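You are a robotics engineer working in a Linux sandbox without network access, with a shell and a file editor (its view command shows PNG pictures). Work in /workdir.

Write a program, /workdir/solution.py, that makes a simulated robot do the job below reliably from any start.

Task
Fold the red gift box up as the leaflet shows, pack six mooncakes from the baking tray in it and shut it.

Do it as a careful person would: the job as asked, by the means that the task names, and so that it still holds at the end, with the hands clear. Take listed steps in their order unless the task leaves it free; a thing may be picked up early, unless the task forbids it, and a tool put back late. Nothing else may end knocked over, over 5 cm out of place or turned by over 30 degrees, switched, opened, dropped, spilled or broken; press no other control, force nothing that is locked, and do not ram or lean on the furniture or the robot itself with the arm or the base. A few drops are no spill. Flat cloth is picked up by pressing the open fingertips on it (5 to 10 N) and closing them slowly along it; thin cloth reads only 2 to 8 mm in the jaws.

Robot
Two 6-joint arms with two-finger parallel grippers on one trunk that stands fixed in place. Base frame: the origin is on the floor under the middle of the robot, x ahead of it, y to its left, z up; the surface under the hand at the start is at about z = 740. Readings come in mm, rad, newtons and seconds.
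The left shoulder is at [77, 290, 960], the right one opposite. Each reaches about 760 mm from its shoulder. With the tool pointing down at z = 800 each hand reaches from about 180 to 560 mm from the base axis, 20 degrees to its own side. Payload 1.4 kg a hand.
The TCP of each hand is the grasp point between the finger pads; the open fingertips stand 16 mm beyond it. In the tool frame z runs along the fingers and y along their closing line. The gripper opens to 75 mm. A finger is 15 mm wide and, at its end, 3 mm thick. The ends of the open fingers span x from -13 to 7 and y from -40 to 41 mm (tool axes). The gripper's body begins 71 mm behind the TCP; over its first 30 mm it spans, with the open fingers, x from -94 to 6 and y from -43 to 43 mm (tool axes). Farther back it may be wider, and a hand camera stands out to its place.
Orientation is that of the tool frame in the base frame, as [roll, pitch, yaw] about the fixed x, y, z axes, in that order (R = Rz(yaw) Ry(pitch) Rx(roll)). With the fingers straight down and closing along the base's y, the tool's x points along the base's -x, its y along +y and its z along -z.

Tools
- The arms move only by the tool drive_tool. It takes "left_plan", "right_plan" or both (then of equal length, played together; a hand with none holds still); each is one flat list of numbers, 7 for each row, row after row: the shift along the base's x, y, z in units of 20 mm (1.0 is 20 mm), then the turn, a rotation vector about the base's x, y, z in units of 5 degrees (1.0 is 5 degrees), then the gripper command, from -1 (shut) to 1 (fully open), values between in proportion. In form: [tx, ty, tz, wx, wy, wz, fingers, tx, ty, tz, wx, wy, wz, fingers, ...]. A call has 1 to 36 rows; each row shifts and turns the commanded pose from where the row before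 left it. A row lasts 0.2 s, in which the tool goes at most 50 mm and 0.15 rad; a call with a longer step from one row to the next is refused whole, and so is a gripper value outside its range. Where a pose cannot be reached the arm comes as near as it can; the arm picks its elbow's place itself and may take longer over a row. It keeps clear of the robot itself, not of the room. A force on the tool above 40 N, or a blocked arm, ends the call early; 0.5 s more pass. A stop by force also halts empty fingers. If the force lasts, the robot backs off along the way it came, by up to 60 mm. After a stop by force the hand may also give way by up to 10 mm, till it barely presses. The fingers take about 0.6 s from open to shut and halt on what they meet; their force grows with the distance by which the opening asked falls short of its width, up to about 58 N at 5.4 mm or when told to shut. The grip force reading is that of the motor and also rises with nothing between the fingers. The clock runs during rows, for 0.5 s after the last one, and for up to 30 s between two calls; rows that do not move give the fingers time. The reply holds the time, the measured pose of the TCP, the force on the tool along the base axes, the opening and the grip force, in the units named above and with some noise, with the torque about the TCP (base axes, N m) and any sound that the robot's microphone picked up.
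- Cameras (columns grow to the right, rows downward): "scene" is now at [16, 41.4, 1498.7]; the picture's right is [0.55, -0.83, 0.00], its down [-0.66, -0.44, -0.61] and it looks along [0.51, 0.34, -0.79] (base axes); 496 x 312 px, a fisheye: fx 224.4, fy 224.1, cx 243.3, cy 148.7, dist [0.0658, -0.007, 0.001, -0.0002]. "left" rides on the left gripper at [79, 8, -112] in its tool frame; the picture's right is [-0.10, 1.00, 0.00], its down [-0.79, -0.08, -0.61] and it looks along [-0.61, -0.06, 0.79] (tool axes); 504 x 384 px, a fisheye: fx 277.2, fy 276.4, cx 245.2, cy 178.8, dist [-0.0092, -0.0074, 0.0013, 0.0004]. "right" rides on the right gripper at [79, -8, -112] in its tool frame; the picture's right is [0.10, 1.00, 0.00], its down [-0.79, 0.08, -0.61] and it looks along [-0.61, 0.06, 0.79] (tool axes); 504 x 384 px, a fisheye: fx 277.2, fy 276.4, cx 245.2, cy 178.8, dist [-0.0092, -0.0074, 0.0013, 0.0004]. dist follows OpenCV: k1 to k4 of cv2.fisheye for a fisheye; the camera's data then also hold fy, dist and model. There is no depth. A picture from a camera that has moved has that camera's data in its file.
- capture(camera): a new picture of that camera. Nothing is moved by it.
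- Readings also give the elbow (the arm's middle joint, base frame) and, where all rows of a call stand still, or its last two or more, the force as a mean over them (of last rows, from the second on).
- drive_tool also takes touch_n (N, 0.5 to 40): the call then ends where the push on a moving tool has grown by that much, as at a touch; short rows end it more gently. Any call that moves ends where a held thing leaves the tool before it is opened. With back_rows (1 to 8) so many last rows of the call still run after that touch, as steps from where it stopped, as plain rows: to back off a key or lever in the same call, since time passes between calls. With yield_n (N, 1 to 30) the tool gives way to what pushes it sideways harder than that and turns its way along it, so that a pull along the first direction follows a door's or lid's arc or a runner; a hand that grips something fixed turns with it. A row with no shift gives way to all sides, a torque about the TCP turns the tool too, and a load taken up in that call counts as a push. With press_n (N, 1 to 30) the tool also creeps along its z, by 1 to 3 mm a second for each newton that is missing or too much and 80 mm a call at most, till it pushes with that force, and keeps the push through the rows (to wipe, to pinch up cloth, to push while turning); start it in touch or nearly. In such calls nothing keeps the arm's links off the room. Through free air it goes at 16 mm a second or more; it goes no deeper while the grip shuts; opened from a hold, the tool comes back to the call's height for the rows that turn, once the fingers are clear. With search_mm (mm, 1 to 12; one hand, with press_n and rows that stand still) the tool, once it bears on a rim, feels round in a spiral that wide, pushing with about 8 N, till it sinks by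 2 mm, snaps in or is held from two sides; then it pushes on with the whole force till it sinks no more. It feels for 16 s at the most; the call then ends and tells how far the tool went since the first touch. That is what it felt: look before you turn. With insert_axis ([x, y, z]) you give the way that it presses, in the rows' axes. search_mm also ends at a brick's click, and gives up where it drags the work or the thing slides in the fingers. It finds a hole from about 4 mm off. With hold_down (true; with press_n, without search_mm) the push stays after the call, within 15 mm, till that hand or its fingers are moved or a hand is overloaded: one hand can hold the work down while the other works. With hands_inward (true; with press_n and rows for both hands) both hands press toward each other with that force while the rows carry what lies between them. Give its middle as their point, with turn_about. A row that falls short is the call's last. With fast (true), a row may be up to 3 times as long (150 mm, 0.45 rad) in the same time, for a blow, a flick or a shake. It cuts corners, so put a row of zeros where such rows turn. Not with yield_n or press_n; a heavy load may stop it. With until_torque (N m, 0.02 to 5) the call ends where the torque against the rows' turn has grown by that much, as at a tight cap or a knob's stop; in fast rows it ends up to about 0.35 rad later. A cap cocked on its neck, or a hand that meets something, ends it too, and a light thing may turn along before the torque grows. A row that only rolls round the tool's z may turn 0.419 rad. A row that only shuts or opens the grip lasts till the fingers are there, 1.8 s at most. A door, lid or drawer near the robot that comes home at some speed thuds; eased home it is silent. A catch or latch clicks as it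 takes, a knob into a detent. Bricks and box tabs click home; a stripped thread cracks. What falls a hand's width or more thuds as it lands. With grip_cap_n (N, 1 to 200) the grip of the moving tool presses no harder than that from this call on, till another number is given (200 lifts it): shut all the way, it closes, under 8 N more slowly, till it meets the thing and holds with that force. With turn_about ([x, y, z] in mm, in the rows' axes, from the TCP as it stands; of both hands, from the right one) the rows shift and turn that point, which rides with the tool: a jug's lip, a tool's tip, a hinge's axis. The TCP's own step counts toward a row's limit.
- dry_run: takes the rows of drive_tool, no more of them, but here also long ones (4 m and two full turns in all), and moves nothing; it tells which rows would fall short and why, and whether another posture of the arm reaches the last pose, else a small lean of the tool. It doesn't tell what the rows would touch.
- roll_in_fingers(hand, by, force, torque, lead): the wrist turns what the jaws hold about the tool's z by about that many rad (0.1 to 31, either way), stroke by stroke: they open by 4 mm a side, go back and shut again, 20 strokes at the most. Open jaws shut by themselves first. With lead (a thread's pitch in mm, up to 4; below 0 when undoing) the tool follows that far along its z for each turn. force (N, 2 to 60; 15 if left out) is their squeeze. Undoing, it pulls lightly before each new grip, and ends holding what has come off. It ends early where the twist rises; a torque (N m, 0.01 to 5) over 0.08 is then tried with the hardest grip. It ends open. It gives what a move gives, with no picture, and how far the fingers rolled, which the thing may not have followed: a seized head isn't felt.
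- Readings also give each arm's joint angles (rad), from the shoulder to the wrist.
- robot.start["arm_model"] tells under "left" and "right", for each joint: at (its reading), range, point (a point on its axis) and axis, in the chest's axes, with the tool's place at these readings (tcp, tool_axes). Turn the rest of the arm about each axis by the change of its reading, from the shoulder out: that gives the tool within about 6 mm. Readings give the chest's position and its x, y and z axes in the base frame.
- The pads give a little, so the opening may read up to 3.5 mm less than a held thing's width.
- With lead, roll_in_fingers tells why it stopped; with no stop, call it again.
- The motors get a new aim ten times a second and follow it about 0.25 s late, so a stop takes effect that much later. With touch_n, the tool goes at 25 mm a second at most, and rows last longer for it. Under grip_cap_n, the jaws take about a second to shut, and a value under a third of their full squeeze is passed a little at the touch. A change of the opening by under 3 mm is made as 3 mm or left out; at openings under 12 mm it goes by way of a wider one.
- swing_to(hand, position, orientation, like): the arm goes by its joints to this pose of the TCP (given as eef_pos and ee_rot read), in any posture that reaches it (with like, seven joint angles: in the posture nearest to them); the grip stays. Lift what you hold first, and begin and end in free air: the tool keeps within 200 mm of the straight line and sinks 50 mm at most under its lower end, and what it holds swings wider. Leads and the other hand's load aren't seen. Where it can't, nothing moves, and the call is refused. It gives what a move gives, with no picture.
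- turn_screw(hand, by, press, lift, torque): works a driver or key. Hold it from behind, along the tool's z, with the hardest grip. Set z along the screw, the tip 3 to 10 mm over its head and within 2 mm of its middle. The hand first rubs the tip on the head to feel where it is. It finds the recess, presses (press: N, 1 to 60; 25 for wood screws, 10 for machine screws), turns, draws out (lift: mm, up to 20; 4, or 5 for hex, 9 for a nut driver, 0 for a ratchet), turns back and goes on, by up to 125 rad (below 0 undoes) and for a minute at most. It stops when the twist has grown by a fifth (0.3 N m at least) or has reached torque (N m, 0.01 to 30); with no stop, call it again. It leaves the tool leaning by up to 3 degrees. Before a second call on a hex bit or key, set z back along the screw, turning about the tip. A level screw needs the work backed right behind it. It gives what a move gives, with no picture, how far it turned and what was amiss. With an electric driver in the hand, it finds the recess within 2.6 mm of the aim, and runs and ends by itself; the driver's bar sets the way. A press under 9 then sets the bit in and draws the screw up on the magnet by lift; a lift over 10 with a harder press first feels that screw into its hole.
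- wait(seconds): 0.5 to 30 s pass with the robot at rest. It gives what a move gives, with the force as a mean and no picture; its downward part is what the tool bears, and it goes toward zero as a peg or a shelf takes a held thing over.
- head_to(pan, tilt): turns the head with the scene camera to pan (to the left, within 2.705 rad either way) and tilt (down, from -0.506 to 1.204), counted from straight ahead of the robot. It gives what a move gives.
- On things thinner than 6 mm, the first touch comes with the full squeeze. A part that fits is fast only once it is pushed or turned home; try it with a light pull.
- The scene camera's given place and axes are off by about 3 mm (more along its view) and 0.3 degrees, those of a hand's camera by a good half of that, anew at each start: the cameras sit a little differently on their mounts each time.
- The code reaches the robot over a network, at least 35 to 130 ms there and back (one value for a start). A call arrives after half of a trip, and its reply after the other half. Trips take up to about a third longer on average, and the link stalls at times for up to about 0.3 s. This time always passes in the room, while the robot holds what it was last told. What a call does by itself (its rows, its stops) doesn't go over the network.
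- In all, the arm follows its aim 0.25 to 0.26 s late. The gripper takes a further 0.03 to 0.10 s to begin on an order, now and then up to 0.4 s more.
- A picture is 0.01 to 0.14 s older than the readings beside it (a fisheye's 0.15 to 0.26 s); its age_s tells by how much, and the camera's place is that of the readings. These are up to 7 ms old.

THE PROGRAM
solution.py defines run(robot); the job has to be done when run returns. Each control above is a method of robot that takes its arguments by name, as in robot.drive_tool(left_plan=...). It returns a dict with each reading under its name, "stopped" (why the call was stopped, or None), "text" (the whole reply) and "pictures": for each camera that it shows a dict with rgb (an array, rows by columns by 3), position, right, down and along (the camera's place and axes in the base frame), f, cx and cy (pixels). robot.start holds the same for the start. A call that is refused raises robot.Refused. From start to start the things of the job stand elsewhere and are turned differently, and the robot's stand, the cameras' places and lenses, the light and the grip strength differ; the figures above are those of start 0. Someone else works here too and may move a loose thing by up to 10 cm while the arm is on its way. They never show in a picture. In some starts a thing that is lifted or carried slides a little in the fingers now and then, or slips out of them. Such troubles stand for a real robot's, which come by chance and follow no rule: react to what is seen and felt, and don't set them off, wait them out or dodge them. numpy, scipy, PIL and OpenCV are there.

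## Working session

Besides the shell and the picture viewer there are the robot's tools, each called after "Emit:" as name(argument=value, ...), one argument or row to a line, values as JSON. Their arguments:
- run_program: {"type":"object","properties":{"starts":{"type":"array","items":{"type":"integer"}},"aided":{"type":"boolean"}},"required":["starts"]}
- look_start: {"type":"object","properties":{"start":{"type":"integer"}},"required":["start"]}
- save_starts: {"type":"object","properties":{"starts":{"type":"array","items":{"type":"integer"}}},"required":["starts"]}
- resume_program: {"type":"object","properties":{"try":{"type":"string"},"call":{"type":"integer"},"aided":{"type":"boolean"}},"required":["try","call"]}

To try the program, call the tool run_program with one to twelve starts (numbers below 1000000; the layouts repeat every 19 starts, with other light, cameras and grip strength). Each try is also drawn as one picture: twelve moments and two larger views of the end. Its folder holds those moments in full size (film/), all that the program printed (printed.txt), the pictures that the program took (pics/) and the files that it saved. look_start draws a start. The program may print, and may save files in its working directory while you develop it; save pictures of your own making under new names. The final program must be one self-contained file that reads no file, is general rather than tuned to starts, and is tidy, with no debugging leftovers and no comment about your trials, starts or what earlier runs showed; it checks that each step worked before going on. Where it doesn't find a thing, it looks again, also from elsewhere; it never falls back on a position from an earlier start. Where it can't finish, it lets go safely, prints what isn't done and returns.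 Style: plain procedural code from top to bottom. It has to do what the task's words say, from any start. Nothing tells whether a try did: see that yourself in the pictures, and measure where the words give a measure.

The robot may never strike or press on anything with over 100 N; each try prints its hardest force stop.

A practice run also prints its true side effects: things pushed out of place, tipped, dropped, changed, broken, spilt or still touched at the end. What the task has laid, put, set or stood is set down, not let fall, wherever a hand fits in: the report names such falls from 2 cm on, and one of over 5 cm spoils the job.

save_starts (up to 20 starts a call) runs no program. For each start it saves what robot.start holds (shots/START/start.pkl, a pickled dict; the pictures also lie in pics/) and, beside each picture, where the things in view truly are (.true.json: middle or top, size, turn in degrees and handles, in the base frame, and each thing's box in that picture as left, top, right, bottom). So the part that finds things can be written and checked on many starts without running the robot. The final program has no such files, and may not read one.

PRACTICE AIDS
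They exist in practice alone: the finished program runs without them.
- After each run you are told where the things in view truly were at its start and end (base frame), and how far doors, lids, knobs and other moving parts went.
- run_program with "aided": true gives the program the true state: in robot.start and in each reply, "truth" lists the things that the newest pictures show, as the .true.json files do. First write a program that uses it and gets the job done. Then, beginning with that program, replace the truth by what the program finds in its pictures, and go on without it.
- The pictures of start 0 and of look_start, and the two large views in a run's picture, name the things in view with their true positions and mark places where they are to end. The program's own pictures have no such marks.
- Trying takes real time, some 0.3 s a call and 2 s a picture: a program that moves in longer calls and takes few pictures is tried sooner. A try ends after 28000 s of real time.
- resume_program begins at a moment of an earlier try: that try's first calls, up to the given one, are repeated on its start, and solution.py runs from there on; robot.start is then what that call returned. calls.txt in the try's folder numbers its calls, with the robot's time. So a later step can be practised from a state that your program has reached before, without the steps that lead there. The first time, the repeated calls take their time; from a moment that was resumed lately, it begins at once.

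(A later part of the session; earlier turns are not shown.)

```bash
cd /workdir/src; cat p6_strokes.py
```

```text
# ---------------------------------------------------------------- strokes

RESTS = {"left": pose(turn(Z, 25) @ DOWN, (280, 410, 1000)), "right": pose(turn(Z, -5) @ DOWN, (300, -320, 1000))}
SIDES = {"left": 1, "right": -1}
STIFFNESS = 1.1      # N mm that it takes to fold 1 mm of crease
CREASE_LENGTHS = {"side": 147, "ear": 46, "front": 203, "top": 198, "inner": 198, "back": 203, "lid": 194, "flap": 184, "wing": 131}


def moment(crease):
    return STIFFNESS * CREASE_LENGTHS[crease.split()[-1]]


def pointing(along, closing):
    """The tool's orientation with its fingers along one direction, closing as nearly as can be along another."""
    z = unit(along)
    x = unit(np.cross(closing, z))
    return np.column_stack([x, np.cross(z, x), z])


def on_box(rot, point, place, gap, push=(0, 0, 0), **more):
    """A waypoint given in the box frame: this point of the tool is to be at that place.  rot may be an array of them."""
    box, tool = box_pose(), np.tile(np.eye(4), (*rot.shape[:-2], 1, 1))
    tool[..., :3, :3], tool[..., :3, 3] = rot, place - rot @ point
    return step_to(box @ tool, gap, np.array(push, float) @ box[:3, :3].T, **more)


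def backed_off(point, by, speed=140):
    """A waypoint in free air, shifted from another."""
    return step_to(shifted(point.tool, by), point.gap, speed=speed, angles=point.angles)


def lowest_corner(rot, y):
    """The point of a fingertip's edge, this far from the tool's middle, that is nearest to the table."""
    return np.array([-6 * np.clip(8 * rot[2, 0], -1, 1), y, TIP])


def panel_at(panel, angles):
    return panel_poses({**bends(), **angles})[panel]


def lever(crease, angles, place):
    """How a place of the box moves as a crease bends, in mm for each rad."""
    frame = panel_at(crease, angles)
    return np.cross(frame[:3, :3] @ PANELS[crease].axis, place - carry(frame, PANELS[crease].pivot))


def hold_path(spot, rot, force, brace, flattened):
    """Press a panel onto the table with the shut fingers, which may flatten some creases."""
    def at(z, push=(0, 0, 0), **more):
        return on_box(rot, lowest_corner(rot, 0), np.r_[spot, z], 0, push, angles=flattened, **more)
    return [at(100), at(12, speed=60 if flattened else 100), at(CARD, speed=30), at(CARD, -3 * Z, speed=12),
            at(CARD, -force * Z, speed=60), at(CARD, np.r_[brace, -force], speed=60)]


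FLOOR_SPOTS = [(u, v) for u in (-42, 0, 42) for v in (-66, 0, 66)]


def holds(force, best, brace=(0, 0), spots=FLOOR_SPOTS, **flattened):
    """Ways to hold the box down, near the best spot if there is room."""
    leans = [(0, 0)] + [(lean, way) for lean in (14, 28, 40) for way in range(0, 360, 45)]
    return [(np.hypot(u - best[0], v - best[1]) / 12 + (lean / 12) ** 2,
             partial(hold_path, (u, v), turn(turn(Z, way)[0], lean) @ turn(Z, spin) @ DOWN, force, brace, flattened))
            for u, v in spots for lean, way in leans for spin in range(0, 360, 45)]


def in_wall(wall, spot):
    """The middle of an upright wall's thickness at a spot of the blank.  The front wall is double."""
    return carry(panel_at(wall, {wall: 90}), np.r_[spot, CARD / 2 + 3.5 * (wall == "front")])


def wall_grips(walls, pitches):
    """Ways to pinch one of these upright walls from above: cost, wall, spot and the tool's orientation."""
    grips = []
    for wall in walls:
        s = SIDES.get(wall.split()[0], 0)
        spots, across = ([(u, s * 118) for u in (-35, -10, 15, 35)], Y) if s else ([(-94, v) for v in (-60, -20, 20, 60)], X)
        grips += [((pitch / 18) ** 2, wall, spot, turn(across, pitch) @ pointing(-Z, flip * across)) for spot in spots for pitch in pitches for flip in (1, -1)]
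    return grips


def standing_walls():
    angles = bends()
    return [name + " side" for name in SIDES if angles[name + " side"] > 60] + ["front"] * int(angles["front"] > 78)


def clamp_path(wall, spot, rot, force):
    """Pinch a standing wall, which sets it upright, and press the box onto the table by it."""
    place = in_wall(wall, spot)

    def at(gap, back=0, push=(0, 0, 0), **more):
        return on_box(rot, (TIP + back) * Z, place, gap, push, **more)
    return [at(50, 85), at(50, speed=70, then=pinch), at(0), at(0, 0, -force * Z, speed=60, angles={wall: 90})]


def clamps(force):
    """Ways to hold the box by a wall; best by one that leans outward."""
    return [(cost + np.clip(bends()[wall] - 74, 0, 10), partial(clamp_path, wall, spot, rot, force))
            for cost, wall, spot, rot in wall_grips(standing_walls(), range(-36, 37, 12))]


def lift_path(u, rot):
    """Start the left side's crease: the pad of one finger slides along the table against the blank's right rim and
    takes it up by friction, so that the blank tilts about the crease."""
    gap, grip, top, rest, down, hinge = 34, 7, 40, 10, -6 * Z, PANELS["left side"]
    pad, rim = lowest_corner(rot, -np.sign(rot[1, 1]) * gap / 2), np.array([u, -151.2, 0])
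    pull = 1.8 * moment("left side") / (hinge.pivot - rim)[1]

    def at(place, push=(0, 0, 0), along=0, **more):
        return on_box(turn(X, -along) @ rot, pad, place, gap, push, **more)

    def raised(angle, share):
        bend = about(hinge.pivot, X, -angle)
        push = bend[:3, :3] @ (0, grip, share * pull)
        return at(carry(bend, rim), push, 0.85 * max(angle - 8, 0), speed=40 + 1.5 * angle, angles=tipped("left side", angle))
    outside = rim - 6 * Y
    path = [at(outside + 70 * Z), at(outside + 9 * Z, speed=100), at(outside - Z, speed=25),
            at(outside, down, speed=40, then=partial(rests_on, level=0)),
            at(rim, down + 3 * Y, speed=25), at(rim, down + (grip + 1) * Y, speed=40)]
    path += [raised(angle, min(angle / 10, 1)) for angle in (0, 3, 8, 16, 24, 32, top)]
    path[-1].then = partial(keep_still, seconds=1)
    path += [raised(angle, 0) for angle in np.linspace(top, rest, 4)[1:]]
    loose = backed_off(path[-1], -14 * box_pose()[:3, 1], 40)
    return path + [loose, backed_off(loose, 60 * Z)]


def tipped(crease, angle, raised=0):
    """What changes when the box tips up about a crease whose panel stays on the table."""
    hinge = PANELS[crease]
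    middle = carry(box_pose() @ about(hinge.pivot, hinge.axis, -angle), np.zeros(3)) + raised * Z
    return {crease: angle, **dict(zip(("roll", "pitch", "x", "y", "z"), (*(-angle * hinge.axis[:2]), *middle)))}


def tilt_path(crease, wall, spot, rot, top, held=False):
    """Start a crease with the table's help: pinch a side wall hard and tip the box up about the crease.  If the
    crease's panel is held down, the hand need not make the whole turn."""
    hinge, place, rest = PANELS[crease], in_wall(wall, spot), 11 * held

    def at(angle, gap, back=0, **more):
        bend, raised = about(hinge.pivot, hinge.axis, -angle), 0 if held else min(angle / 4, 5)
        changes, leaning = {**tipped(crease, angle, raised), wall: 90}, turn(hinge.axis, -angle * (0.7 if held else 1))
        return on_box(leaning @ rot, (TIP + back) * Z, carry(bend, place) + raised * Z, gap, angles=changes, **more)
    path = [at(0, 44, 90), at(0, 44, speed=70, then=pinch)]
    path += [at(angle, 0, speed=70) for angle in np.linspace(0, top, 6)[1:]]
    path[-1].then = partial(keep_still, seconds=3)
    path += [at(angle, 0, speed=70) for angle in np.linspace(top, rest, 5)[1:]]
    path += [at(rest, 44), at(rest, 44, 75)]
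    path[-1].angles = {crease: 0.55 * (top - 20)}
    return path


def contact(crease, panel, angles, rim, inward, rot, overlap, finger=0):
    """Where a fingertip must be to bear on a panel's outer face, reaching over a place of its rim, and the
    force that bends the crease from there.  A finger that stands steeper than the panel bears on the rim with its flank."""
    def part(vectors, direction, least):
        return np.maximum(vectors @ direction, least)[..., None]
    frame = panel_at(panel, angles)
    edge, normal, across, along = carry(frame, np.r_[rim, 0]), frame[:3, 2], frame[:3, :3] @ inward, rot[..., 2]
    steep = part(along, -normal, 0)
    way = np.where(steep, along, across)
    tip = edge + way * np.minimum(overlap / np.hypot(steep, part(way, across, 0.4)), (edge[2] - 1.5) / part(way, -Z, 0.01))
    press = unit(normal * part(along, across, 0.05) + across * steep)
    used = FINGER * finger >= abs(finger) if finger else FINGER != 0
    points = (HAND_CENTRES[used] - TIP * Z) @ np.swapaxes(rot, -1, -2) + (tip - edge)[..., None, :]
    depths = [(points @ d + HAND_RADII[used]) / part(press, d, 0.01) for d in (normal, across)]
    tip = tip - press * np.minimum(*depths).max(-1, keepdims=True)
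    push = unit(press + 0.35 * normal)
    arm = (lever(crease, angles, np.where(steep, edge, tip)) * push).sum(-1, keepdims=True)
    return tip, push * np.minimum(moment(crease) / np.maximum(arm, 1), 9)


def overhang(rot, normal):
    """By how much the shut fingers, 29 mm up, stand out beyond their tips in a direction."""
    reach = (normal @ rot) @ HAND_CENTRES.T + HAND_RADII
    return reach[..., HAND_CENTRES[:, 2] == -13].max(-1) - reach[..., HAND_CENTRES[:, 2] == 15].max(-1)


def sweep_path(crease, rim, inward, pushes, by_tip, fixed, rots):
    """Fold a crease by pushing its panel with the shut fingers, then let it spring back.  Each push is given by how far
    the fingers reach over the rim, early and late, the angles that it goes to and springs back to, its number of steps, and the seconds
    that it is held.  Each waypoint has its own orientation.  by_tip asks that the fingers' flanks stay off the rim."""
    rots, start, path = iter(rots), bends()[crease], []

    def at(angle, share=1, away=0, up=0, **more):
        rot, angles = next(rots), {**fixed, crease: angle}
        tip, push = contact(crease, crease, angles, rim, inward, rot, np.interp(angle, (15, 60), overlap))
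        tip = tip - away * unit(push * (1, 1, 0.2))
        tip[..., 2] = np.maximum(tip[..., 2], 1 + 6 * abs(rot[..., 2, 0])) + up
        normal = panel_at(crease, angles)[:3, 2]
        askew = np.degrees(np.maximum(np.arccos(np.clip(unit(push) @ normal, -1, 1)), 0.85 * np.arcsin(np.clip(overhang(rot, normal) / 36, 0, 1))))
        cost = np.max(share) * (np.maximum(overhang(rot, normal) + 3, 0) / 1.8 if by_tip else askew / 10) ** 2
        return on_box(rot, TIP * Z, tip, 0, share * push, angles=angles, cost=cost, **more)
    for overlap, top, rest, steps, seconds in pushes:
        path += [at(start, 0, 13, up, speed=140) for up in (80, 45, 10) if not path]
        path += [at(start, 0, 13, speed=40, then=got_there), at(start, np.array([0.5, 0.5, 0]), speed=40)]
        path += [at(angle, speed=70, guessed=True) for angle in np.linspace(start, top, steps + 1)[1:]]
        path += [at(top, guessed=True, then=partial(keep_still, seconds=seconds))] if seconds else []
        path += [at(angle, 0, speed=90) for angle in np.linspace(top, rest, steps // 2 + 1)[1:-1]] + [at(rest, 0, 13, speed=90)]
        start = rest
    return path + [at(start, 0, 13, up, speed=140) for up in (35, 70)]


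def keep_still(hand, seconds):
    if seconds:
        act("wait", seconds=seconds)
        log('wait', tstr())  #D


LOCKED = {"front": 90, "top": 84, "inner": 96, "left side": 90, "right side": 90, "left front ear": 90, "right front ear": 90}


def lock_path(v, rot):
    """Raise the front wall and fold its top over with the leading finger, while the other comes to stand behind the
    wall.  Then roll the inner wall down over the ears and press the double wall home."""
    finger = np.sign(rot[0, 1])
    front, top, inner = start = [max(bends()[name], 0) for name in ("front", "top", "inner")]

    def at(front, top, inner, share=1, away=0, **more):
        angles, fold = {"front": front, "top": top, "inner": inner}, top + inner
        crease = "front" if front < 90 or top <= start[1] else "top"
        tip, push = contact(crease, "inner", angles, (-179, v), X, rot, np.interp(front, (25, 70), (24, 19)), finger)
        gap, upright = np.interp(fold, (15, 75), (14, 62)), np.interp(fold, (45, 75), (0, 2.5)) * X
        return on_box(rot, np.array([0, finger * gap / 2, TIP]), tip - away * unit(push), gap, share * (push + upright), angles=angles, speed=60, **more)
    first = at(*start, 0, 14)
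    path = [backed_off(first, -60 * first.tool[:3, 2]), first, at(*start, 0.4)]
    path += [at(angle, top, inner, guessed=True) for angle in np.linspace(front, 90, int(abs(90 - front) / 16) + 2)[1:]]
    path += [at(90, angle, inner, guessed=True) for angle in range(15, 76, 15) if angle > top + 5]
    path[-1].then = partial(roll_down, rot=rot)
    return path + slide_path(v, rot) + press_path(v, rot)[1:]


def relock_path(v, rot):
    """Push a half-rolled wall upright with the trailing finger, the leading one being raised over the inner wall.  Then
    level the hand and roll on."""
    def at(front, gap, lean, push=(0, 0, 0), by=(0, 0, 0), **changes):
        leaning, frame = turn(Y, -lean) @ rot, panel_at("front", {"front": front})
        pad = lowest_corner(leaning, -np.sign(rot[0, 1]) * gap / 2)
        return on_box(leaning, pad, carry(frame, (-113, v, 0)) + by, gap, frame[:3, :3] @ push, angles={"front": front, **changes}, speed=60)
    start = bends()["front"]
    path = [at(start, 75, 28, by=by) for by in ((-35, 0, 70), (-12, 0, 0))]
    path += [at(front, 75, 28, share * 8 * Z) for front, share in zip(np.linspace(start, 90, 4), (0.2, 0.6, 0.9, 1))]
    path += [at(90, 46, 28, 8 * Z), at(90, 44, 6, (4, 0, 6), top=90, inner=15)]
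    path[-1].then = partial(roll_down, rot=rot)
    return path + slide_path(v, rot) + press_path(v, rot)[1:]


def roll_down(hand, rot):
    """Press the inner wall down with the leading finger, from wherever that bears on it, harder and harder.  The other
    finger closes in to keep the wall upright.  If the inner wall lies on the ears, ease off so that it comes free."""
    def leading(gap):
        return np.array([0, np.sign(rot[0, 1]) * gap / 2, TIP])

    def press(z, gap, down):
        return go(hand, on_box(rot, leading(gap), np.array([min(u + 2, -34), v, z]), gap, (2.5, 0, -down), speed=50))

    def height():
        return tip_in_box(hand)[2]
    u, v, _ = carry(inverse(box_pose()) @ tool_pose(hand), leading(S.now[hand + "_finger_gap"]))
    for most in (13, 15, 17):
        if not any(press(45, 62, down) and height() < 49 for down in (5.5, 7.5, 9.5, 11.5)):
            return False
        if press(44, 38, 7) and any(press(36, 38, down) and height() < 34 for down in (most - 4, most - 2, most)):
            return set_opening(hand, 27)
        if not (press(45, 62, 4) and press(62, 62, 2)):
            return False
    return False


def slide_path(v, rot):
    """Slide down astride the rolled wall, and squeeze it."""
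    path = [on_box(rot, TIP * Z, np.array([-66.5, v, z]), 27, -11 * Z, speed=40, angles={**LOCKED, "inner": 60}) for z in (30, 12)]
    path[-1].then = squeeze_home
    return path


def press_path(v, rot):
    """Draw the double wall's tabs into their slots, and press on its top so that they sit deep."""
    def at(z, gap, down=0, **more):
        return on_box(rot, TIP * Z, np.array([-73, v, z]), gap, -down * Z, angles=LOCKED, **more)
    path = [at(100, 40), at(23, 26, speed=60, then=draw_tabs_in), at(68, 26, then=partial(set_opening, gap=4))]
    return path + [at(54, 4, speed=30), at(54, 4, 20, speed=50, then=partial(keep_still, seconds=0.5)), at(54, 4), at(85, 4)]


def squeeze_home(hand):
    """Squeeze the double wall, off the floor, until its two layers meet; between squeezes the fingers slide deeper."""
    goal, last = S.goal[hand], np.inf
    for more in (3, 6, 9, 9, 9):
        if tip_in_box(hand)[2] < 15:
            go(hand, step_to(shifted(goal.tool, 2 * Z), speed=60))
        squeeze(hand)
        gap = S.now[hand + "_finger_gap"]
        if gap < 10.5 or 13.5 > gap > last - 0.7:
            box_may_have_moved(5)
            learn(lambda: tip_in_box(hand)[0] + 73, 1.5)
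            return draw_tabs_in(hand)
        last = gap
        set_opening(hand, gap + 9)
        go(hand, step_to(goal.tool, push=goal.push - more * Z, speed=60))
    return False


def draw_tabs_in(hand):
    """Squeeze the double wall so that its tabs stand over their slots, then ease the grip and slide down it."""
    if S.clicks < 2:
        if not (squeeze(hand) and squeeze(hand, 13)):
            return False
        low = shifted(tool_pose(hand), (8 - tip_in_box(hand)[2]) * Z)
        if not go(hand, step_to(low, 0, -24 * Z, speed=50), step_to(low, 0, speed=60)):
            return False
    return set_opening(hand, 24)


def set_opening(hand, gap):
    S.holding.discard(hand)
    return send({hand: [(S.aim[hand], gap)] * 3}, grip_cap_n=200)


def squeeze(hand, force=200):
    """Shut the fingers with this force where the hand is."""
    shut = send({hand: [(S.aim[hand], 0)] * 7}, grip_cap_n=force)
    S.holding.add(hand)
    return shut


def pinch(hand, force=200):
    """Shut the fingers on a panel, and tell whether nothing thicker is between them."""
    return squeeze(hand, force) and S.now[hand + "_finger_gap"] < 16


def twist_path(crease, panel, spot, rot, course, hold, opening, slip=0):
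    """Pinch a panel at a spot and carry it through a course of a crease's angles, then back to where it will rest.
    rot is the tool's orientation as it would be on the flat blank.  With slip, the pinch is light, and the panel makes
    that share of its turn between the fingers."""
    grasp, rest = pose(rot, np.r_[spot, CARD / 2] - TIP * rot[:, 2]), max(0.55 * (course[-1] - 12), bends()[crease])
    axis = (box_pose() @ panel_at(crease, {}))[:3, :3] @ PANELS[crease].axis

    def at(angle, gap, back=0, **more):
        tool = nudged(box_pose() @ panel_at(panel, {crease: angle}) @ grasp, np.r_[0, 0, 0, -slip * (angle - course[0]) * axis])
        return step_to(shifted(tool, -back * tool[:3, 2]), gap, angles={crease: angle}, **more)
    path = [at(course[0], opening, 70), at(course[0], opening, speed=70, then=partial(pinch, force=9 if slip else 200))]
    path += [at(angle, 0) for angle in course[1:]]
    path[-1].then = partial(keep_still, seconds=hold)
    return path + [at(angle, 0) for angle in np.linspace(course[-1], rest, 6)[1:]] + [at(rest, 30), at(rest, 30, 60)]


def at_place(place):
    """The changes that put the box at an x, y and yaw."""
    return dict(zip(("x", "y", "yaw"), place))


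def on_the_way(target, share):
    return at_place(box_place() * (1 - share) + share * np.array(target))


def drag_path(rot, way):
    """Slide the flat blank along a way, with both open fingertips pressing on its floor.  They slip as they go."""
    start = box_pose() @ pose(rot, CARD * Z - rot @ lowest_corner(rot, 0))
    friction = 3.5 * unit(way)

    def at(share, up=0, push=(0, 0, 0), **more):
        changes = on_the_way(box_place() + way, share)
        return step_to(shifted(start, (1.4 * share - 0.2) * way + up * Z), 70, push, angles=changes, **more)
    path = [at(0, 95), at(0, 10), at(0, speed=30), at(0, 0, -3 * Z, speed=12), at(0, 0, -9 * Z, speed=60)]
    path += [at(share, 0, friction - 9 * Z, speed=60) for share in (0.25, 0.5, 0.75, 1)]
    return path + [at(1, 0, -9 * Z), at(1, speed=60), at(1, 20, speed=60), at(1, 95)]


BLANK_MIDDLE, BLANK_RADIUS = 55 * X, 145


def shoved(rim, inward, angle):
    """How the flat blank moves as a push on its rim turns it: about a point beyond its middle."""
    return about(BLANK_MIDDLE + BLANK_RADIUS ** 2 / np.cross(rim - BLANK_MIDDLE, inward)[2] * np.cross(Z, inward), Z, angle)


def shoved_place(rim, inward, angle):
    return np.r_[(box_pose() @ shoved(rim, inward, angle))[:2, 3], box_place()[2] + angle]


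def shove_path(rim, inward, rot, angle):
    """Turn the flat blank: the shut fingers slide along the table and push its cut edge."""
    def at(share, away=2, up=0, down=0, along=0, **more):
        motion = shoved(rim, inward, share * angle)
        return on_box(motion[:3, :3] @ rot, lowest_corner(rot, 0), carry(motion, rim - away * inward) + up * Z, 0,
                      along * motion[:3, :3] @ inward - down * Z, angles=at_place(shoved_place(rim, inward, share * angle)), **more)
    path = [at(0, 9, 80), at(0, 9, 9, speed=100), at(0, 9, -1, speed=25), at(0, 9, down=5, speed=40)]
    path += [at(share, down=5, along=3, speed=50) for share in np.linspace(0, 1, 5)]
    return path + [at(1, down=5), at(1, 3, speed=60), at(1, 9, 10, speed=60), at(1, 9, 80)]


def shift_path(wall, spot, rot, target):
    """Slide the box to another pose (x, y, yaw), pinching a standing wall at this spot; rot is the tool's in the wall's frame."""
    grasp = panel_at(wall, {}) @ pose(rot, np.r_[spot, CARD / 2] - TIP * rot[:, 2])

    def at(share, gap, back=0, **more):
        changes = on_the_way(target, share)
        return step_to(box_pose(shape_with(changes)[BOX]) @ grasp @ pose(place=-back * Z), gap, angles=changes, **more)
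    path = [at(0, 44, 90), at(0, 44, speed=70, then=partial(pinch, force=15))]
    return path + [at(share, 0, speed=60) for share in (0.25, 0.5, 0.75, 1)] + [at(1, 44), at(1, 44, 80)]


CAKE_GRIP = 2.0      # N that hold a cake without a dent
SLOTS, WAYSIDE = [(-26, 57), (34, 57), (-26, -57), (34, 0), (34, -57), (-26, 0)], (18, 0)


def over_cake(rot, foot, gap, up=0, **more):
    """A waypoint with the fingers round a cake that stands on this point (base frame), or so far above that."""
    tool = np.tile(np.eye(4), (*rot.shape[:-2], 1, 1))
    tool[..., :3, :3], tool[..., :3, 3] = rot, foot + (15 + up) * Z - 10 * rot[..., 2]
    return step_to(tool, gap, **more)


def cake_path(name, slot, first, second):
    """Take a cake with the first orientation and set it into a slot of the box with the second."""
    start, end = S.cakes[name], carry(box_pose(), (*slot, CARD))
    swing, way, carried = to_rotvec(second @ first.T), np.linalg.norm(end - start), partial(over_cake, gap=None, held=CAKE_WIDTH)
    path = [over_cake(first, start, 72, 75), over_cake(first, start, 66, 32, speed=80, then=settle),
            over_cake(first, start, 66, speed=50, then=take_cake), carried(first, start, up=38, speed=70)]
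    for t in np.linspace(0, 1, 7)[1:]:
        foot = start + t * (end - start)
        outside = np.max(np.abs(carry(inverse(box_pose()), foot)[:2]) - (80, 103))
        path.append(carried(from_rotvec(t * swing) @ first, foot, up=38 if outside > 35 + way / 6 else 64, speed=130))
    return path + [carried(second, end, up=60), carried(second, end, up=30, speed=60), carried(second, end, speed=35, then=release_cake),
                   over_cake(second, end, 55, 30, speed=60, held=0), over_cake(second, end, 55, 80)]


def take_cake(hand):
    """Close gently on a cake, and tell whether it is between the fingers."""
    if set_opening(hand, 54) and squeeze(hand, CAKE_GRIP) and holds_cake(hand):
        return True
    open_gently(hand, 62)
    return False


def holds_cake(hand):
    return hand in S.holding and 40 < S.now[hand + "_finger_gap"] < 52


def open_gently(hand, gap):
    """Open the fingers, keeping the limit on their force until they are open."""
    S.holding.discard(hand)
    return send({hand: [(S.aim[hand], gap)] * 5})


def release_cake(hand):
    settle(hand)
    return holds_cake(hand) and open_gently(hand, 55)


PROPPED = 67      # the lid's angle at which the back wall is propped and the flap is pushed in


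def swing_path(v, start, rots):
    """Hook the flap, or the lid itself if that stands steep, and pull the back wall upright and the lid over.  A lid that
    has been folded before is pushed low down, or it would give way and put its wings on the back ears.
    The last two waypoints let go."""
    rots, (back, lid, flap) = iter(rots), start
    panel, rim = ("flap", (311, v)) if sum(start) < 125 and lid < 25 else ("lid", (270, v))

    def at(crease, angles, share=1, away=0, up=0, **more):
        overlap = 16 if panel == "flap" else np.interp(angles[0] + angles[1], (100, 120), (28, 28 + 72 * (lid > 25)))
        rot, angles = next(rots), dict(zip(("back", "lid", "flap"), angles))
        tip, push = contact(crease, panel, angles, rim, -X, rot, overlap)
        cost = (np.maximum(overhang(rot, panel_at(panel, angles)[:3, 2]) + 3, 0) / (1.8 if angles["lid"] > 25 else 7)) ** 2
        return on_box(rot, TIP * Z, tip - away * unit(push * (1, 1, 0.2)) + up * Z, 0, share * push, angles=angles, cost=cost, **more)
    give = np.interp(lid, (0, 25, 26), (6, 16, 8))
    path = [at("back", start, 0, 14, up, speed=speed) for up, speed in ((70, 140), (35, 140), (0, 70))]
    path += [at("back", (back + t * (90 - back), lid + give * t, flap + 8 * t), t, speed=70, guessed=t > 0) for t in np.linspace(0, 1, 6)]
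    path += [at("lid", (90, angle, flap + 8), speed=70, guessed=True) for angle in np.linspace(lid + give, handed_over(start), 3)[1:] if lid <= 25]
    return path + [at("lid", (90, handed_over(start) + 4, flap + 8), 0, up=up) for up in (22, 50)]


def handed_over(start):
    """The lid's angle at which one hand takes it from the other."""
    return max(34, start[1] + (8 if start[1] > 25 else 18))


def tuck_path(v, rot, start):
    """Take the lid over with one finger on its top and the flap between the fingers, and lower it.  With the back wall
    propped, after the sixth waypoint, slide toward the hinge till the flap lies flat on the other finger's pad.  Lower
    the flap behind the front wall, let it go and press the lid home."""
    finger, now = np.sign(rot[0, 1]), bends()

    def at(lid, spot, lean, gap=75, flap=start[2], push=(0, 2), back=90, off=0, up=0, **more):
        angles, leaning = {"back": back, "lid": lid, "flap": flap}, turn(Y, -lean) @ rot
        frame = panel_at("lid", angles)
        return on_box(leaning, lowest_corner(leaning, finger * gap / 2) + up * Z, carry(frame, (spot, v, -off)), gap,
                      frame[:3, :3] @ (-push[0], 0, push[1]), angles=angles, **more)
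    back, first = (now["back"], min(now["lid"], PROPPED - 6)) if now["back"] > 72 else (90, handed_over(start))
    path = [at(first, 243, 28, push=(0, 0), back=back, off=13, up=up, speed=speed) for up, speed in ((70, 140), (0, 70))]
    path += [at(lid, 243, lean, speed=60, guessed=True) for lid, lean in zip(np.linspace(first + back - 84, PROPPED, 4), (26, 18, 9, 0))]
    path += [at(PROPPED, spot, 0, 56, flap, (push, 1), speed=35) for spot, flap, push in ((242, 58, 1), (229, 80, 5), (218, 100, 9), (209, 113, 12))]
    path[-1].then = flap_is_in
    path += [at(72, 209, 5, 56, 113, (10, 0.5), speed=50), at(77, 209, 10, 56, 113, (10, 0.5), speed=50, then=sink), at(79, 228, 6, 56, 98, speed=50)]
    path += [at(lid, 240, 4, 75, 92, (0, down), speed=50) for lid, down in ((80, 3), (90, 5), (90, 9))]
    path[-1].then = partial(keep_still, seconds=4)
    return path + [at(90, 240, 4, 75, 92, (0, 0), up=up, speed=60) for up in (0, 50)]


def flap_is_in(hand):
    """Push on if the hand has stuck short of the place where the flap lies flat on its finger; tell whether it is near
    there.  A finger that has slid over the flap takes the lid down instead."""
    goal, (along, _, inward) = S.goal[hand], (box_pose() @ panel_at("lid", S.goal[hand].angles))[:3, :3].T * [[-1], [1], [1]]
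    for more in (2, 4):
        if tip_error(hand, goal) @ along < -5 and tip_error(hand, goal) @ inward < 11:
            go(hand, step_to(goal.tool, push=goal.push + more * along, speed=35))
    return bool(-12 < tip_error(hand, goal) @ along < 20 and tip_error(hand, goal) @ inward < 13)


def sink(hand):
    """Lower the hand till it is as low as it was sent."""
    goal = S.goal[hand]
    for _ in range(3):
        high = tip_error(hand, goal)[2]
        if high > 2 and not go(hand, step_to(shifted(S.goal[hand].tool, -min(high, 10) * Z), push=goal.push, speed=40)):
            return False
    return bool(tip_error(hand, goal)[2] < 9)


def pat_path(v, rot):
    """Press the shut lid down near its front edge."""
    def at(z, down=0, **more):
        return on_box(rot, lowest_corner(rot, 0), np.array([-55, v, z]), 0, -down * Z, angles={"back": 90, "lid": 90}, **more)

    def lid_is_down(hand):
        keep_still(hand, 3)
        return bool(tip_in_box(hand)[2] < 60)
    return [at(135), at(80), at(52, speed=30), at(52, 8, speed=40, then=lid_is_down), at(52), at(115, speed=60)]


def prop_path(v, rot, rest):
    """Stand the shut fingers firmly on the table, so that the flank of one touches the back wall's top from behind.
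    An upright flank bears with its whole width, a slanted one with its straight edge."""
    rise = rot[:, 2] * 48 / rot[2, 2]
    place = np.array([93 - rise[0], v - rise[1] + 20 * rot[1, 0] * (rot[2, 0] > -0.1), 0])

    def at(back, z, push=(0, 0, 0), **more):
        return on_box(rot, lowest_corner(rot, 0), place + (back, 0, z), 0, push, angles={"back": 90, "lid": PROPPED, "flap": rest + 8}, **more)
    return [at(30, 75), at(12, 25), at(4, 10, speed=60), at(0, 4, speed=30), at(0, 0, speed=30),
            at(0, 0, -3 * Z, speed=12), at(0, 0, -22 * Z, speed=60)]


def props(v, rest):
    """Ways to prop the back wall."""
    return [((lean / 8) ** 2 + (roll / 15) ** 2, partial(prop_path, v, turn(Y, lean) @ turn(X, -flip * roll) @ pointing(-Z, flip * X), rest))
            for lean in (0, 7, 14) for roll in (0, 10, 20, 30) for flip in (1, -1)]
```

```bash
cd /workdir/src; cat p3_move.py; cat ../tmp/dream.py; cat ../tmp/off.py
```

```text
# ---------------------------------------------------------------- moving

LAG = np.array([0.22, 0.72, 0.55, 0.6, 0.58, 0.45])      # degrees that friction holds each joint back
GIVE = np.array([0.72, 0.72, 0.72, 5.7, 5.7, 5.7])      # degrees that each joint yields per N m


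def step_to(tool, gap=None, push=(0, 0, 0), speed=110, angles=None, then=None, cost=0, guessed=False, held=0):
    """A waypoint: true tool pose, opening, force to press with there (N), speed on the way (mm/s), the creases that
    have changed by then, a function of the hand to call on arrival, how ill the pose suits its purpose, and whether
    the force is only a guess at what it takes to get there."""
    return SimpleNamespace(tool=tool, gap=gap, push=np.array(push, float), speed=speed, angles=angles or {}, then=then,
                           cost=cost, guessed=guessed, width=max(gap or 0, held))


def joints_to_reach(hand, tool):
    """The joint readings at which the tool truly has this pose."""
    arm, hidden = S.arm[hand], S.mean[ARMS[hand]]
    q = joints_for(arm, tool)
    for _ in range(2):
        read = chain(arm, q)[0]
        q = joints_for(arm, nudged(tool, difference(read, true_tool(arm, q, read, S.sense[hand], hidden))))
    return q


def aim_for(hand, q, sense, push):
    """The pose to command so that the soft arm comes to rest at q, pressing with this force."""
    arm = S.arm[hand]
    tool, points, axes = chain(arm, q)
    torque = np.cross(axes, carry(tool, TIP * Z) - points) @ push / 1000
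    return within_range(arm, q + LAG * sense + (1 + FLEX) * GIVE * torque)


def within_range(arm, q):
    return chain(arm, np.clip(q, np.maximum(arm.range[:, 0] + 1.2, (-180, -180, 17, -180, -180, -180)), arm.range[:, 1] - 1.2))[0]


def rows_through(hand, waypoints, counts):
    """Commanded poses and openings, one for each row, along the waypoints."""
    last = S.goal[hand] or step_to(tool_pose(hand))
    q, sense, gap, rows = read_joints(hand), S.sense[hand].copy(), S.gap[hand], []
    for point, count in zip(waypoints, counts):
        step, gap_end = difference(point.tool, last.tool), gap if point.gap is None else point.gap
        for t in np.arange(1, count + 1) / count:
            before, q = q, joints_to_reach(hand, nudged(last.tool, t * step))
            sense = np.clip(sense + (q - before) / 0.15, -1, 1)
            rows.append((aim_for(hand, q, sense, last.push + t * (point.push - last.push)), gap + t * (gap_end - gap)))
        last, gap = point, gap_end
    return rows


def play(rows, **options):
    """Play rows of commanded poses and openings, given for one hand or both.  Returns how many were played in full."""
    steps = {}
    for hand, sequence in rows.items():
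        poses = [S.aim[hand]] + [aim for aim, _ in sequence]
        steps[hand] = [difference(b, a) for a, b in zip(poses, poses[1:])]
    plans, sources = {hand: [] for hand in rows}, []
    for i in range(len(steps[hand])):
        pieces = int(max(max(np.linalg.norm(s[i][:3]) / 48, np.linalg.norm(s[i][3:]) / 8.3) for s in steps.values())) + 1
        sources += [i] * pieces
        for hand in rows:
            opening = np.clip(rows[hand][i][1] / 37.5 - 1, -1, 1)
            plans[hand] += [[*(steps[hand][i][:3] / 20 / pieces), *(steps[hand][i][3:] / 5 / pieces), opening]] * pieces
    for first in range(0, len(sources), 36):
        act("drive_tool", **{h + "_plan": np.ravel(p[first:first + 36]).tolist() for h, p in plans.items()}, **options)
        if S.now["stopped"] or "out of reach" in S.now["text"]:
            for hand in HANDS if S.now["stopped"] else rows:
                S.aim[hand] = read_pose(hand)
                S.gap[hand] = S.gap[hand] if hand in S.holding or S.now[hand + "_grip_force"] > 2 else S.now[hand + "_finger_gap"]
            trace("drive", S.now, rows)  #D
            row = re.search(r"row (\d+)", S.now["stopped"] or "")
            return sources[min(first + (int(row[1]) - 1 if row else 0), len(sources) - 1)]
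    for hand, sequence in rows.items():
        S.aim[hand], S.gap[hand] = sequence[-1]
    trace("drive", S.now, rows)  #D
    return len(steps[hand])


def send(rows, **options):
    """Play rows, and tell whether they ran to their end.  Card that slips off fingers which were not meant to hold it
    ends a call, too; then both hands take up their work again."""
    idle = {hand: (S.aim[hand], S.gap[hand]) for hand in HANDS}
    for _ in range(8):
        count, played = len(next(iter(rows.values()))), play(rows, **options)
        stop = S.now["stopped"] or ""
        if played == count:
            return True
        if "left the tool" not in stop or any(f"({hand} hand)" in stop for hand in S.holding):
            break
        rows, options = {hand: rows.get(hand, [idle[hand]] * count)[min(played + 1, count - 1):] for hand in HANDS}, {}
    S.goal = {hand: None if stop or hand in rows else goal for hand, goal in S.goal.items()}
    return False


def move(paths, **options):
    """Take one hand or both through their waypoints, in step with each other."""
    counts = []
    for i in range(len(next(iter(paths.values())))):
        need = 1
        for hand, path in paths.items():
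            last = path[i - 1] if i else S.goal[hand] or step_to(tool_pose(hand))
            step = difference(path[i].tool, last.tool)
            gap = next((p.gap for p in path[:i][::-1] if p.gap is not None), S.gap[hand])
            squeeze = 0 if path[i].gap is None else abs(path[i].gap - gap)
            far = max(np.linalg.norm(step[:3]), 3.2 * np.linalg.norm(step[3:]), squeeze, 2 * np.linalg.norm(path[i].push - last.push))
            need = max(need, int(np.ceil(far / (0.2 * path[i].speed))))
        counts.append(need)
    rows = {hand: rows_through(hand, path, counts) for hand, path in paths.items()}
    for hand, path in paths.items():
        S.goal[hand] = path[-1]
    return send(rows, **options)


def allowed(hand, path):
    """Ask the robot whether it would play a path, with the other arm where it is."""
    aims = [S.aim[hand]] + [aim for aim, _ in rows_through(hand, path, [1] * len(path))][:36]
    rows = [[*(difference(b, a) / (20, 20, 20, 5, 5, 5)), -1] for a, b in zip(aims, aims[1:])]
    text = ask("dry_run", **{hand + "_plan": np.ravel(rows).tolist()})["text"]
    if "fall short" in text: log('DRY', text[:200])  #D
    S.refusals += "other arm" in text
    return "fall short" not in text


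def go(hand, *waypoints, **options):
    return move({hand: list(waypoints)}, **options)


def tip_error(hand, point):
    return carry(tool_pose(hand), TIP * Z) - carry(point.tool, TIP * Z)


def got_there(hand):
    """Whether the hand has reached its waypoint, rather than landed on something."""
    error = tip_error(hand, S.goal[hand])
    return bool(error[2] < 9 and np.linalg.norm(error) < 15)


def recall_aim(hand):
    """A stop leaves the commanded pose unknown by some millimetres.  In free air, the readings tell where it is."""
    if np.linalg.norm(tip_error(hand, S.goal[hand])) > 4:
        log('RECALL', hand, tip_error(hand, S.goal[hand]))  #D
        S.aim[hand] = nudged(S.aim[hand], 0.85 * difference(aim_for(hand, read_joints(hand), S.sense[hand], np.zeros(3)), S.aim[hand]))


def settle(hand):
    """In free air: creep joint by joint until the tool is where it was sent."""
    arm, goal = S.arm[hand], S.goal[hand]
    for _ in range(4):
        if np.linalg.norm(tip_error(hand, goal) * (1, 1, 0.4)) < 1.5:
            return
        q = read_joints(hand)
        aimed = joints_for(arm, S.aim[hand])
        error = joints_to_reach(hand, goal.tool) - q
        lead = aimed - q
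        against = np.maximum(0.55 * LAG - lead * np.sign(error), 0)
        ahead = aimed + np.where(np.abs(error) > 0.06, error + against * np.sign(error), 0)
        send({hand: [(within_range(arm, ahead), S.gap[hand])] * 2})
exec(open('/workdir/tmp/lay.py').read())
import time
OUT=[]
VERB=os.environ.get('V')
def log(*a):
    if a[0]=='=====': OUT.append('\n  '+''.join(w[0] for w in a[1].split() if w not in('the','a')) if VERB else ' '+''.join(w[0] for w in a[1].split() if w not in('the','a')))
    elif a[0]=='MOVE': OUT.append(f'[>{tuple(map(int,a[2]))}]')
    elif a[0]=='TROUBLE': OUT.append('!!'); raise Failed('x')
    elif VERB and a[0]=='   place': OUT.append(f' {tuple(map(int,a[1]))}:{a[2]}+{a[3]}')
def carry_out(hand,stroke,hold,touched):
    ch=dict(stroke()[-1].angles); kind=stroke.func.__name__
    if hold: [ch.pop(k,0) for k in hold()[-1].angles]
    if kind=='tilt_path' and 'back' in ch: ch['back']=8
    if kind=='twist_path' and 'back' in ch: ch['back']=33
    if kind=='press_path': S.clicks+=1
    if kind in('drag_path','shove_path','shift_path'): OUT.append(kind[:3]+hand[0]+(str(tuple(int(v) for v in ch.values()))+f'c{cramped(ch):.0f}'))
    S.mean=S.mean.copy(); expect(ch,1)
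def pack_cake(hand,stroke,name,slot):
    OUT.append(f'{hand[0]}{np.degrees(np.arccos(-stroke()[0].tool[2,2])):.0f}'); S.packed += [slot] * (slot != WAYSIDE); note_cakes({**{each: foot for each, foot in S.cakes.items() if each != name}, **({name: carry(box_pose(), (*slot, CARD))} if slot == WAYSIDE else {})})
def shut_lid(*a): expect({'back':88,'lid':80},1)
def find_box(*a): pass
def find_loose_cakes(*a): pass
def checkpoint(*a): pass
_mr=make_room_for
def make_room_for(p,pl):
    s=_mr(p,pl); OUT.append(f':{s.cost:.0f}'); return s
S.view=None
for i in map(int,sys.argv[1:]):
    S.packed=[]; S.setbacks=0; S.refusals=0; S.clicks=0; S.finished=set(); S.tries=Counter(); layout(i); S.table=np.empty((0,2)); note_table(*under_things()); os.environ.get('AT') and setbox(*eval(os.environ['AT'])); globals().update(STOP_AT=os.environ.get('STOP')); OUT.clear(); t=time.time()
    try: work_through(job_steps())
    except Failed: pass
    print(i,tuple(map(int,LAY[i][0])),''.join(OUT),f'{time.time()-t:.0f}s',flush=True)
import sys, os, time, pickle
os.chdir('/workdir/tmp')
exec(open('/workdir/solution.py').read())
class Fake:
    start = pickle.load(open('/workdir/shots/3/start.pkl','rb'))
begin(Fake)
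def setbox(x,y,yaw,**a):
    S.mean[[0,1,5]]=x,y,yaw; S.mean[BENDS]=0
    for k,v in a.items():
        for i,c in enumerate(CREASES):
            if c==k or c.endswith(' '+k): S.mean[BENDS.start+i]=v
from collections import Counter
def why(hand, path, touched):
    arm=S.arm[hand]; q=joints_for(arm,np.array([p.tool for p in path]))
    low = np.maximum(arm.range[:, 0], (-180, -180, 25, -180, 10, -180)); high = np.minimum(arm.range[:, 1], (180, 180, 180, 180, 170, 180))
    m=np.stack([q-low,high-q])
    if m.min()<5:
        i=np.unravel_index(m.argmin(),m.shape); return f"J{i[2]+1}{'-+'[i[0]]}", m.min()-5
    names=["table",*PANELS,*["packed cake"]*len(S.packed),*S.things]; worst=(99,)
    for k,p in enumerate(path):
        c=arm_spheres(hand,p.tool[None],p.width)
        blocks=[block(pose(place=(0, 0, TABLE - 500)), (4000, 4000, 1000)), *box_blocks(p.angles), *S.things.values()]
        g=distances(c,blocks)[0]; near=[n in touched for n in names]; g[:FINGER_ENDS,near]=np.inf; g[:50,near]+=8
        i=np.unravel_index(g.argmin(),g.shape); part='tip' if i[0]<34 else 'fing' if i[0]<50 else 'body' if i[0]<71 else 'cam' if i[0]<74 else 'link'
        worst=min(worst,(g.min(),f'{names[i[1]]}/{part}@{k}'))
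        a=aim_for(hand,q[k],0,p.push); ca=arm_spheres(hand,a[None],p.width)
        worst=min(worst,(distances(c,BODY)[:,:-3].min()-5,f'plate@{k}'),(distances(ca,BODY)[:,:-3].min()-8,f'plateaim@{k}'),(room_from_robot(c)-4.9,'self'),(room_from_robot(ca)-7.9,'selfaim'))
        if slack(arm,joints_for(arm,a))<1.5: return 'aimslack',0
    return ('ok ' if worst[0]>=2 else '')+worst[1], worst[0]
def WHY(job):
    S.blocks={}
    for h in HANDS:
        c=Counter(); best={}
        for cost,st in job[0]:
            r,v=why(h,st(),('table',*job[1])); c[r]+=1; best[r]=max(best.get(r,-999),v)
        print('     ',h,*[f"{k}:{n},{round(float(np.min(best[k])))}" for k,n in sorted(c.items(),key=lambda e:-best[e[0]])[:5]])
def T(name,job,w=False):
    t=time.time(); c,touched,h=job; b=choose(c,('table',*touched),h); print('  ',name,show(b),round(time.time()-t,1))
    if w: WHY(job)
    return b
def load(p): load_state(Fake,'/workdir/runs/'+p+'.pkl')
def why_steered(stroke,touched):
    stages=stroke(repeat(ROTATIONS))
    for hand in HANDS:
        arm=S.arm[hand]; out=[]
        for point in stages:
            spare = slack(arm, joints_for(arm, point.tool)); own = point.cost + (1 + ROTATIONS[:, 2, 2]) * 25
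            index = np.flatnonzero((spare > 7) & (own < 30))
            if len(index)==0: out.append(f'0/{(spare>7).sum()}'); continue
            centres = arm_spheres(hand, point.tool[index], point.gap)
            room = np.minimum(room_from_things(centres, point.angles, touched), room_from_robot(centres) - 12)
            out.append(f'{(room>3).sum()}/{len(index)}')
        print('    ',hand,' '.join(out))
def why_hold(job, n=6):
    c,touched,hs=job; S.blocks={}; out=[]
    for hand in HANDS:
        held=[(hc,h,review(other(hand),h(),HELD)) for hc,h in hs]; held=[x for x in held if x[2]]
        for cost,st in c:
            w=review(hand,st(),('table',*touched))
            if not w: continue
            best=max(((min(apart(a,b[-1:]).min() for a,b in zip(w.spheres,r.spheres)),i) for i,(hc,h,r) in enumerate(held)),default=None)
            if best: out.append((round(best[0]),round(min(room_from_things(held[best[1]][2].spheres[0][-1:],p.angles,HELD).min() for p in w.path)),show((cost,hand,st,held[best[1]][1]))))
    for o in sorted(out,reverse=True)[:n]: print('    ',*o)
import json, glob
class Shot:
    def __init__(s, st): s.start = st
    def capture(s, camera): return s.start
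def start_view(i, cam='scene'):
    st = pickle.load(open(f'/workdir/shots/{i}/start.pkl','rb')); begin(Shot(st))
    return take_picture(cam), json.load(open(f'/workdir/shots/{i}/pics/000_{cam}.true.json'))['things']
```

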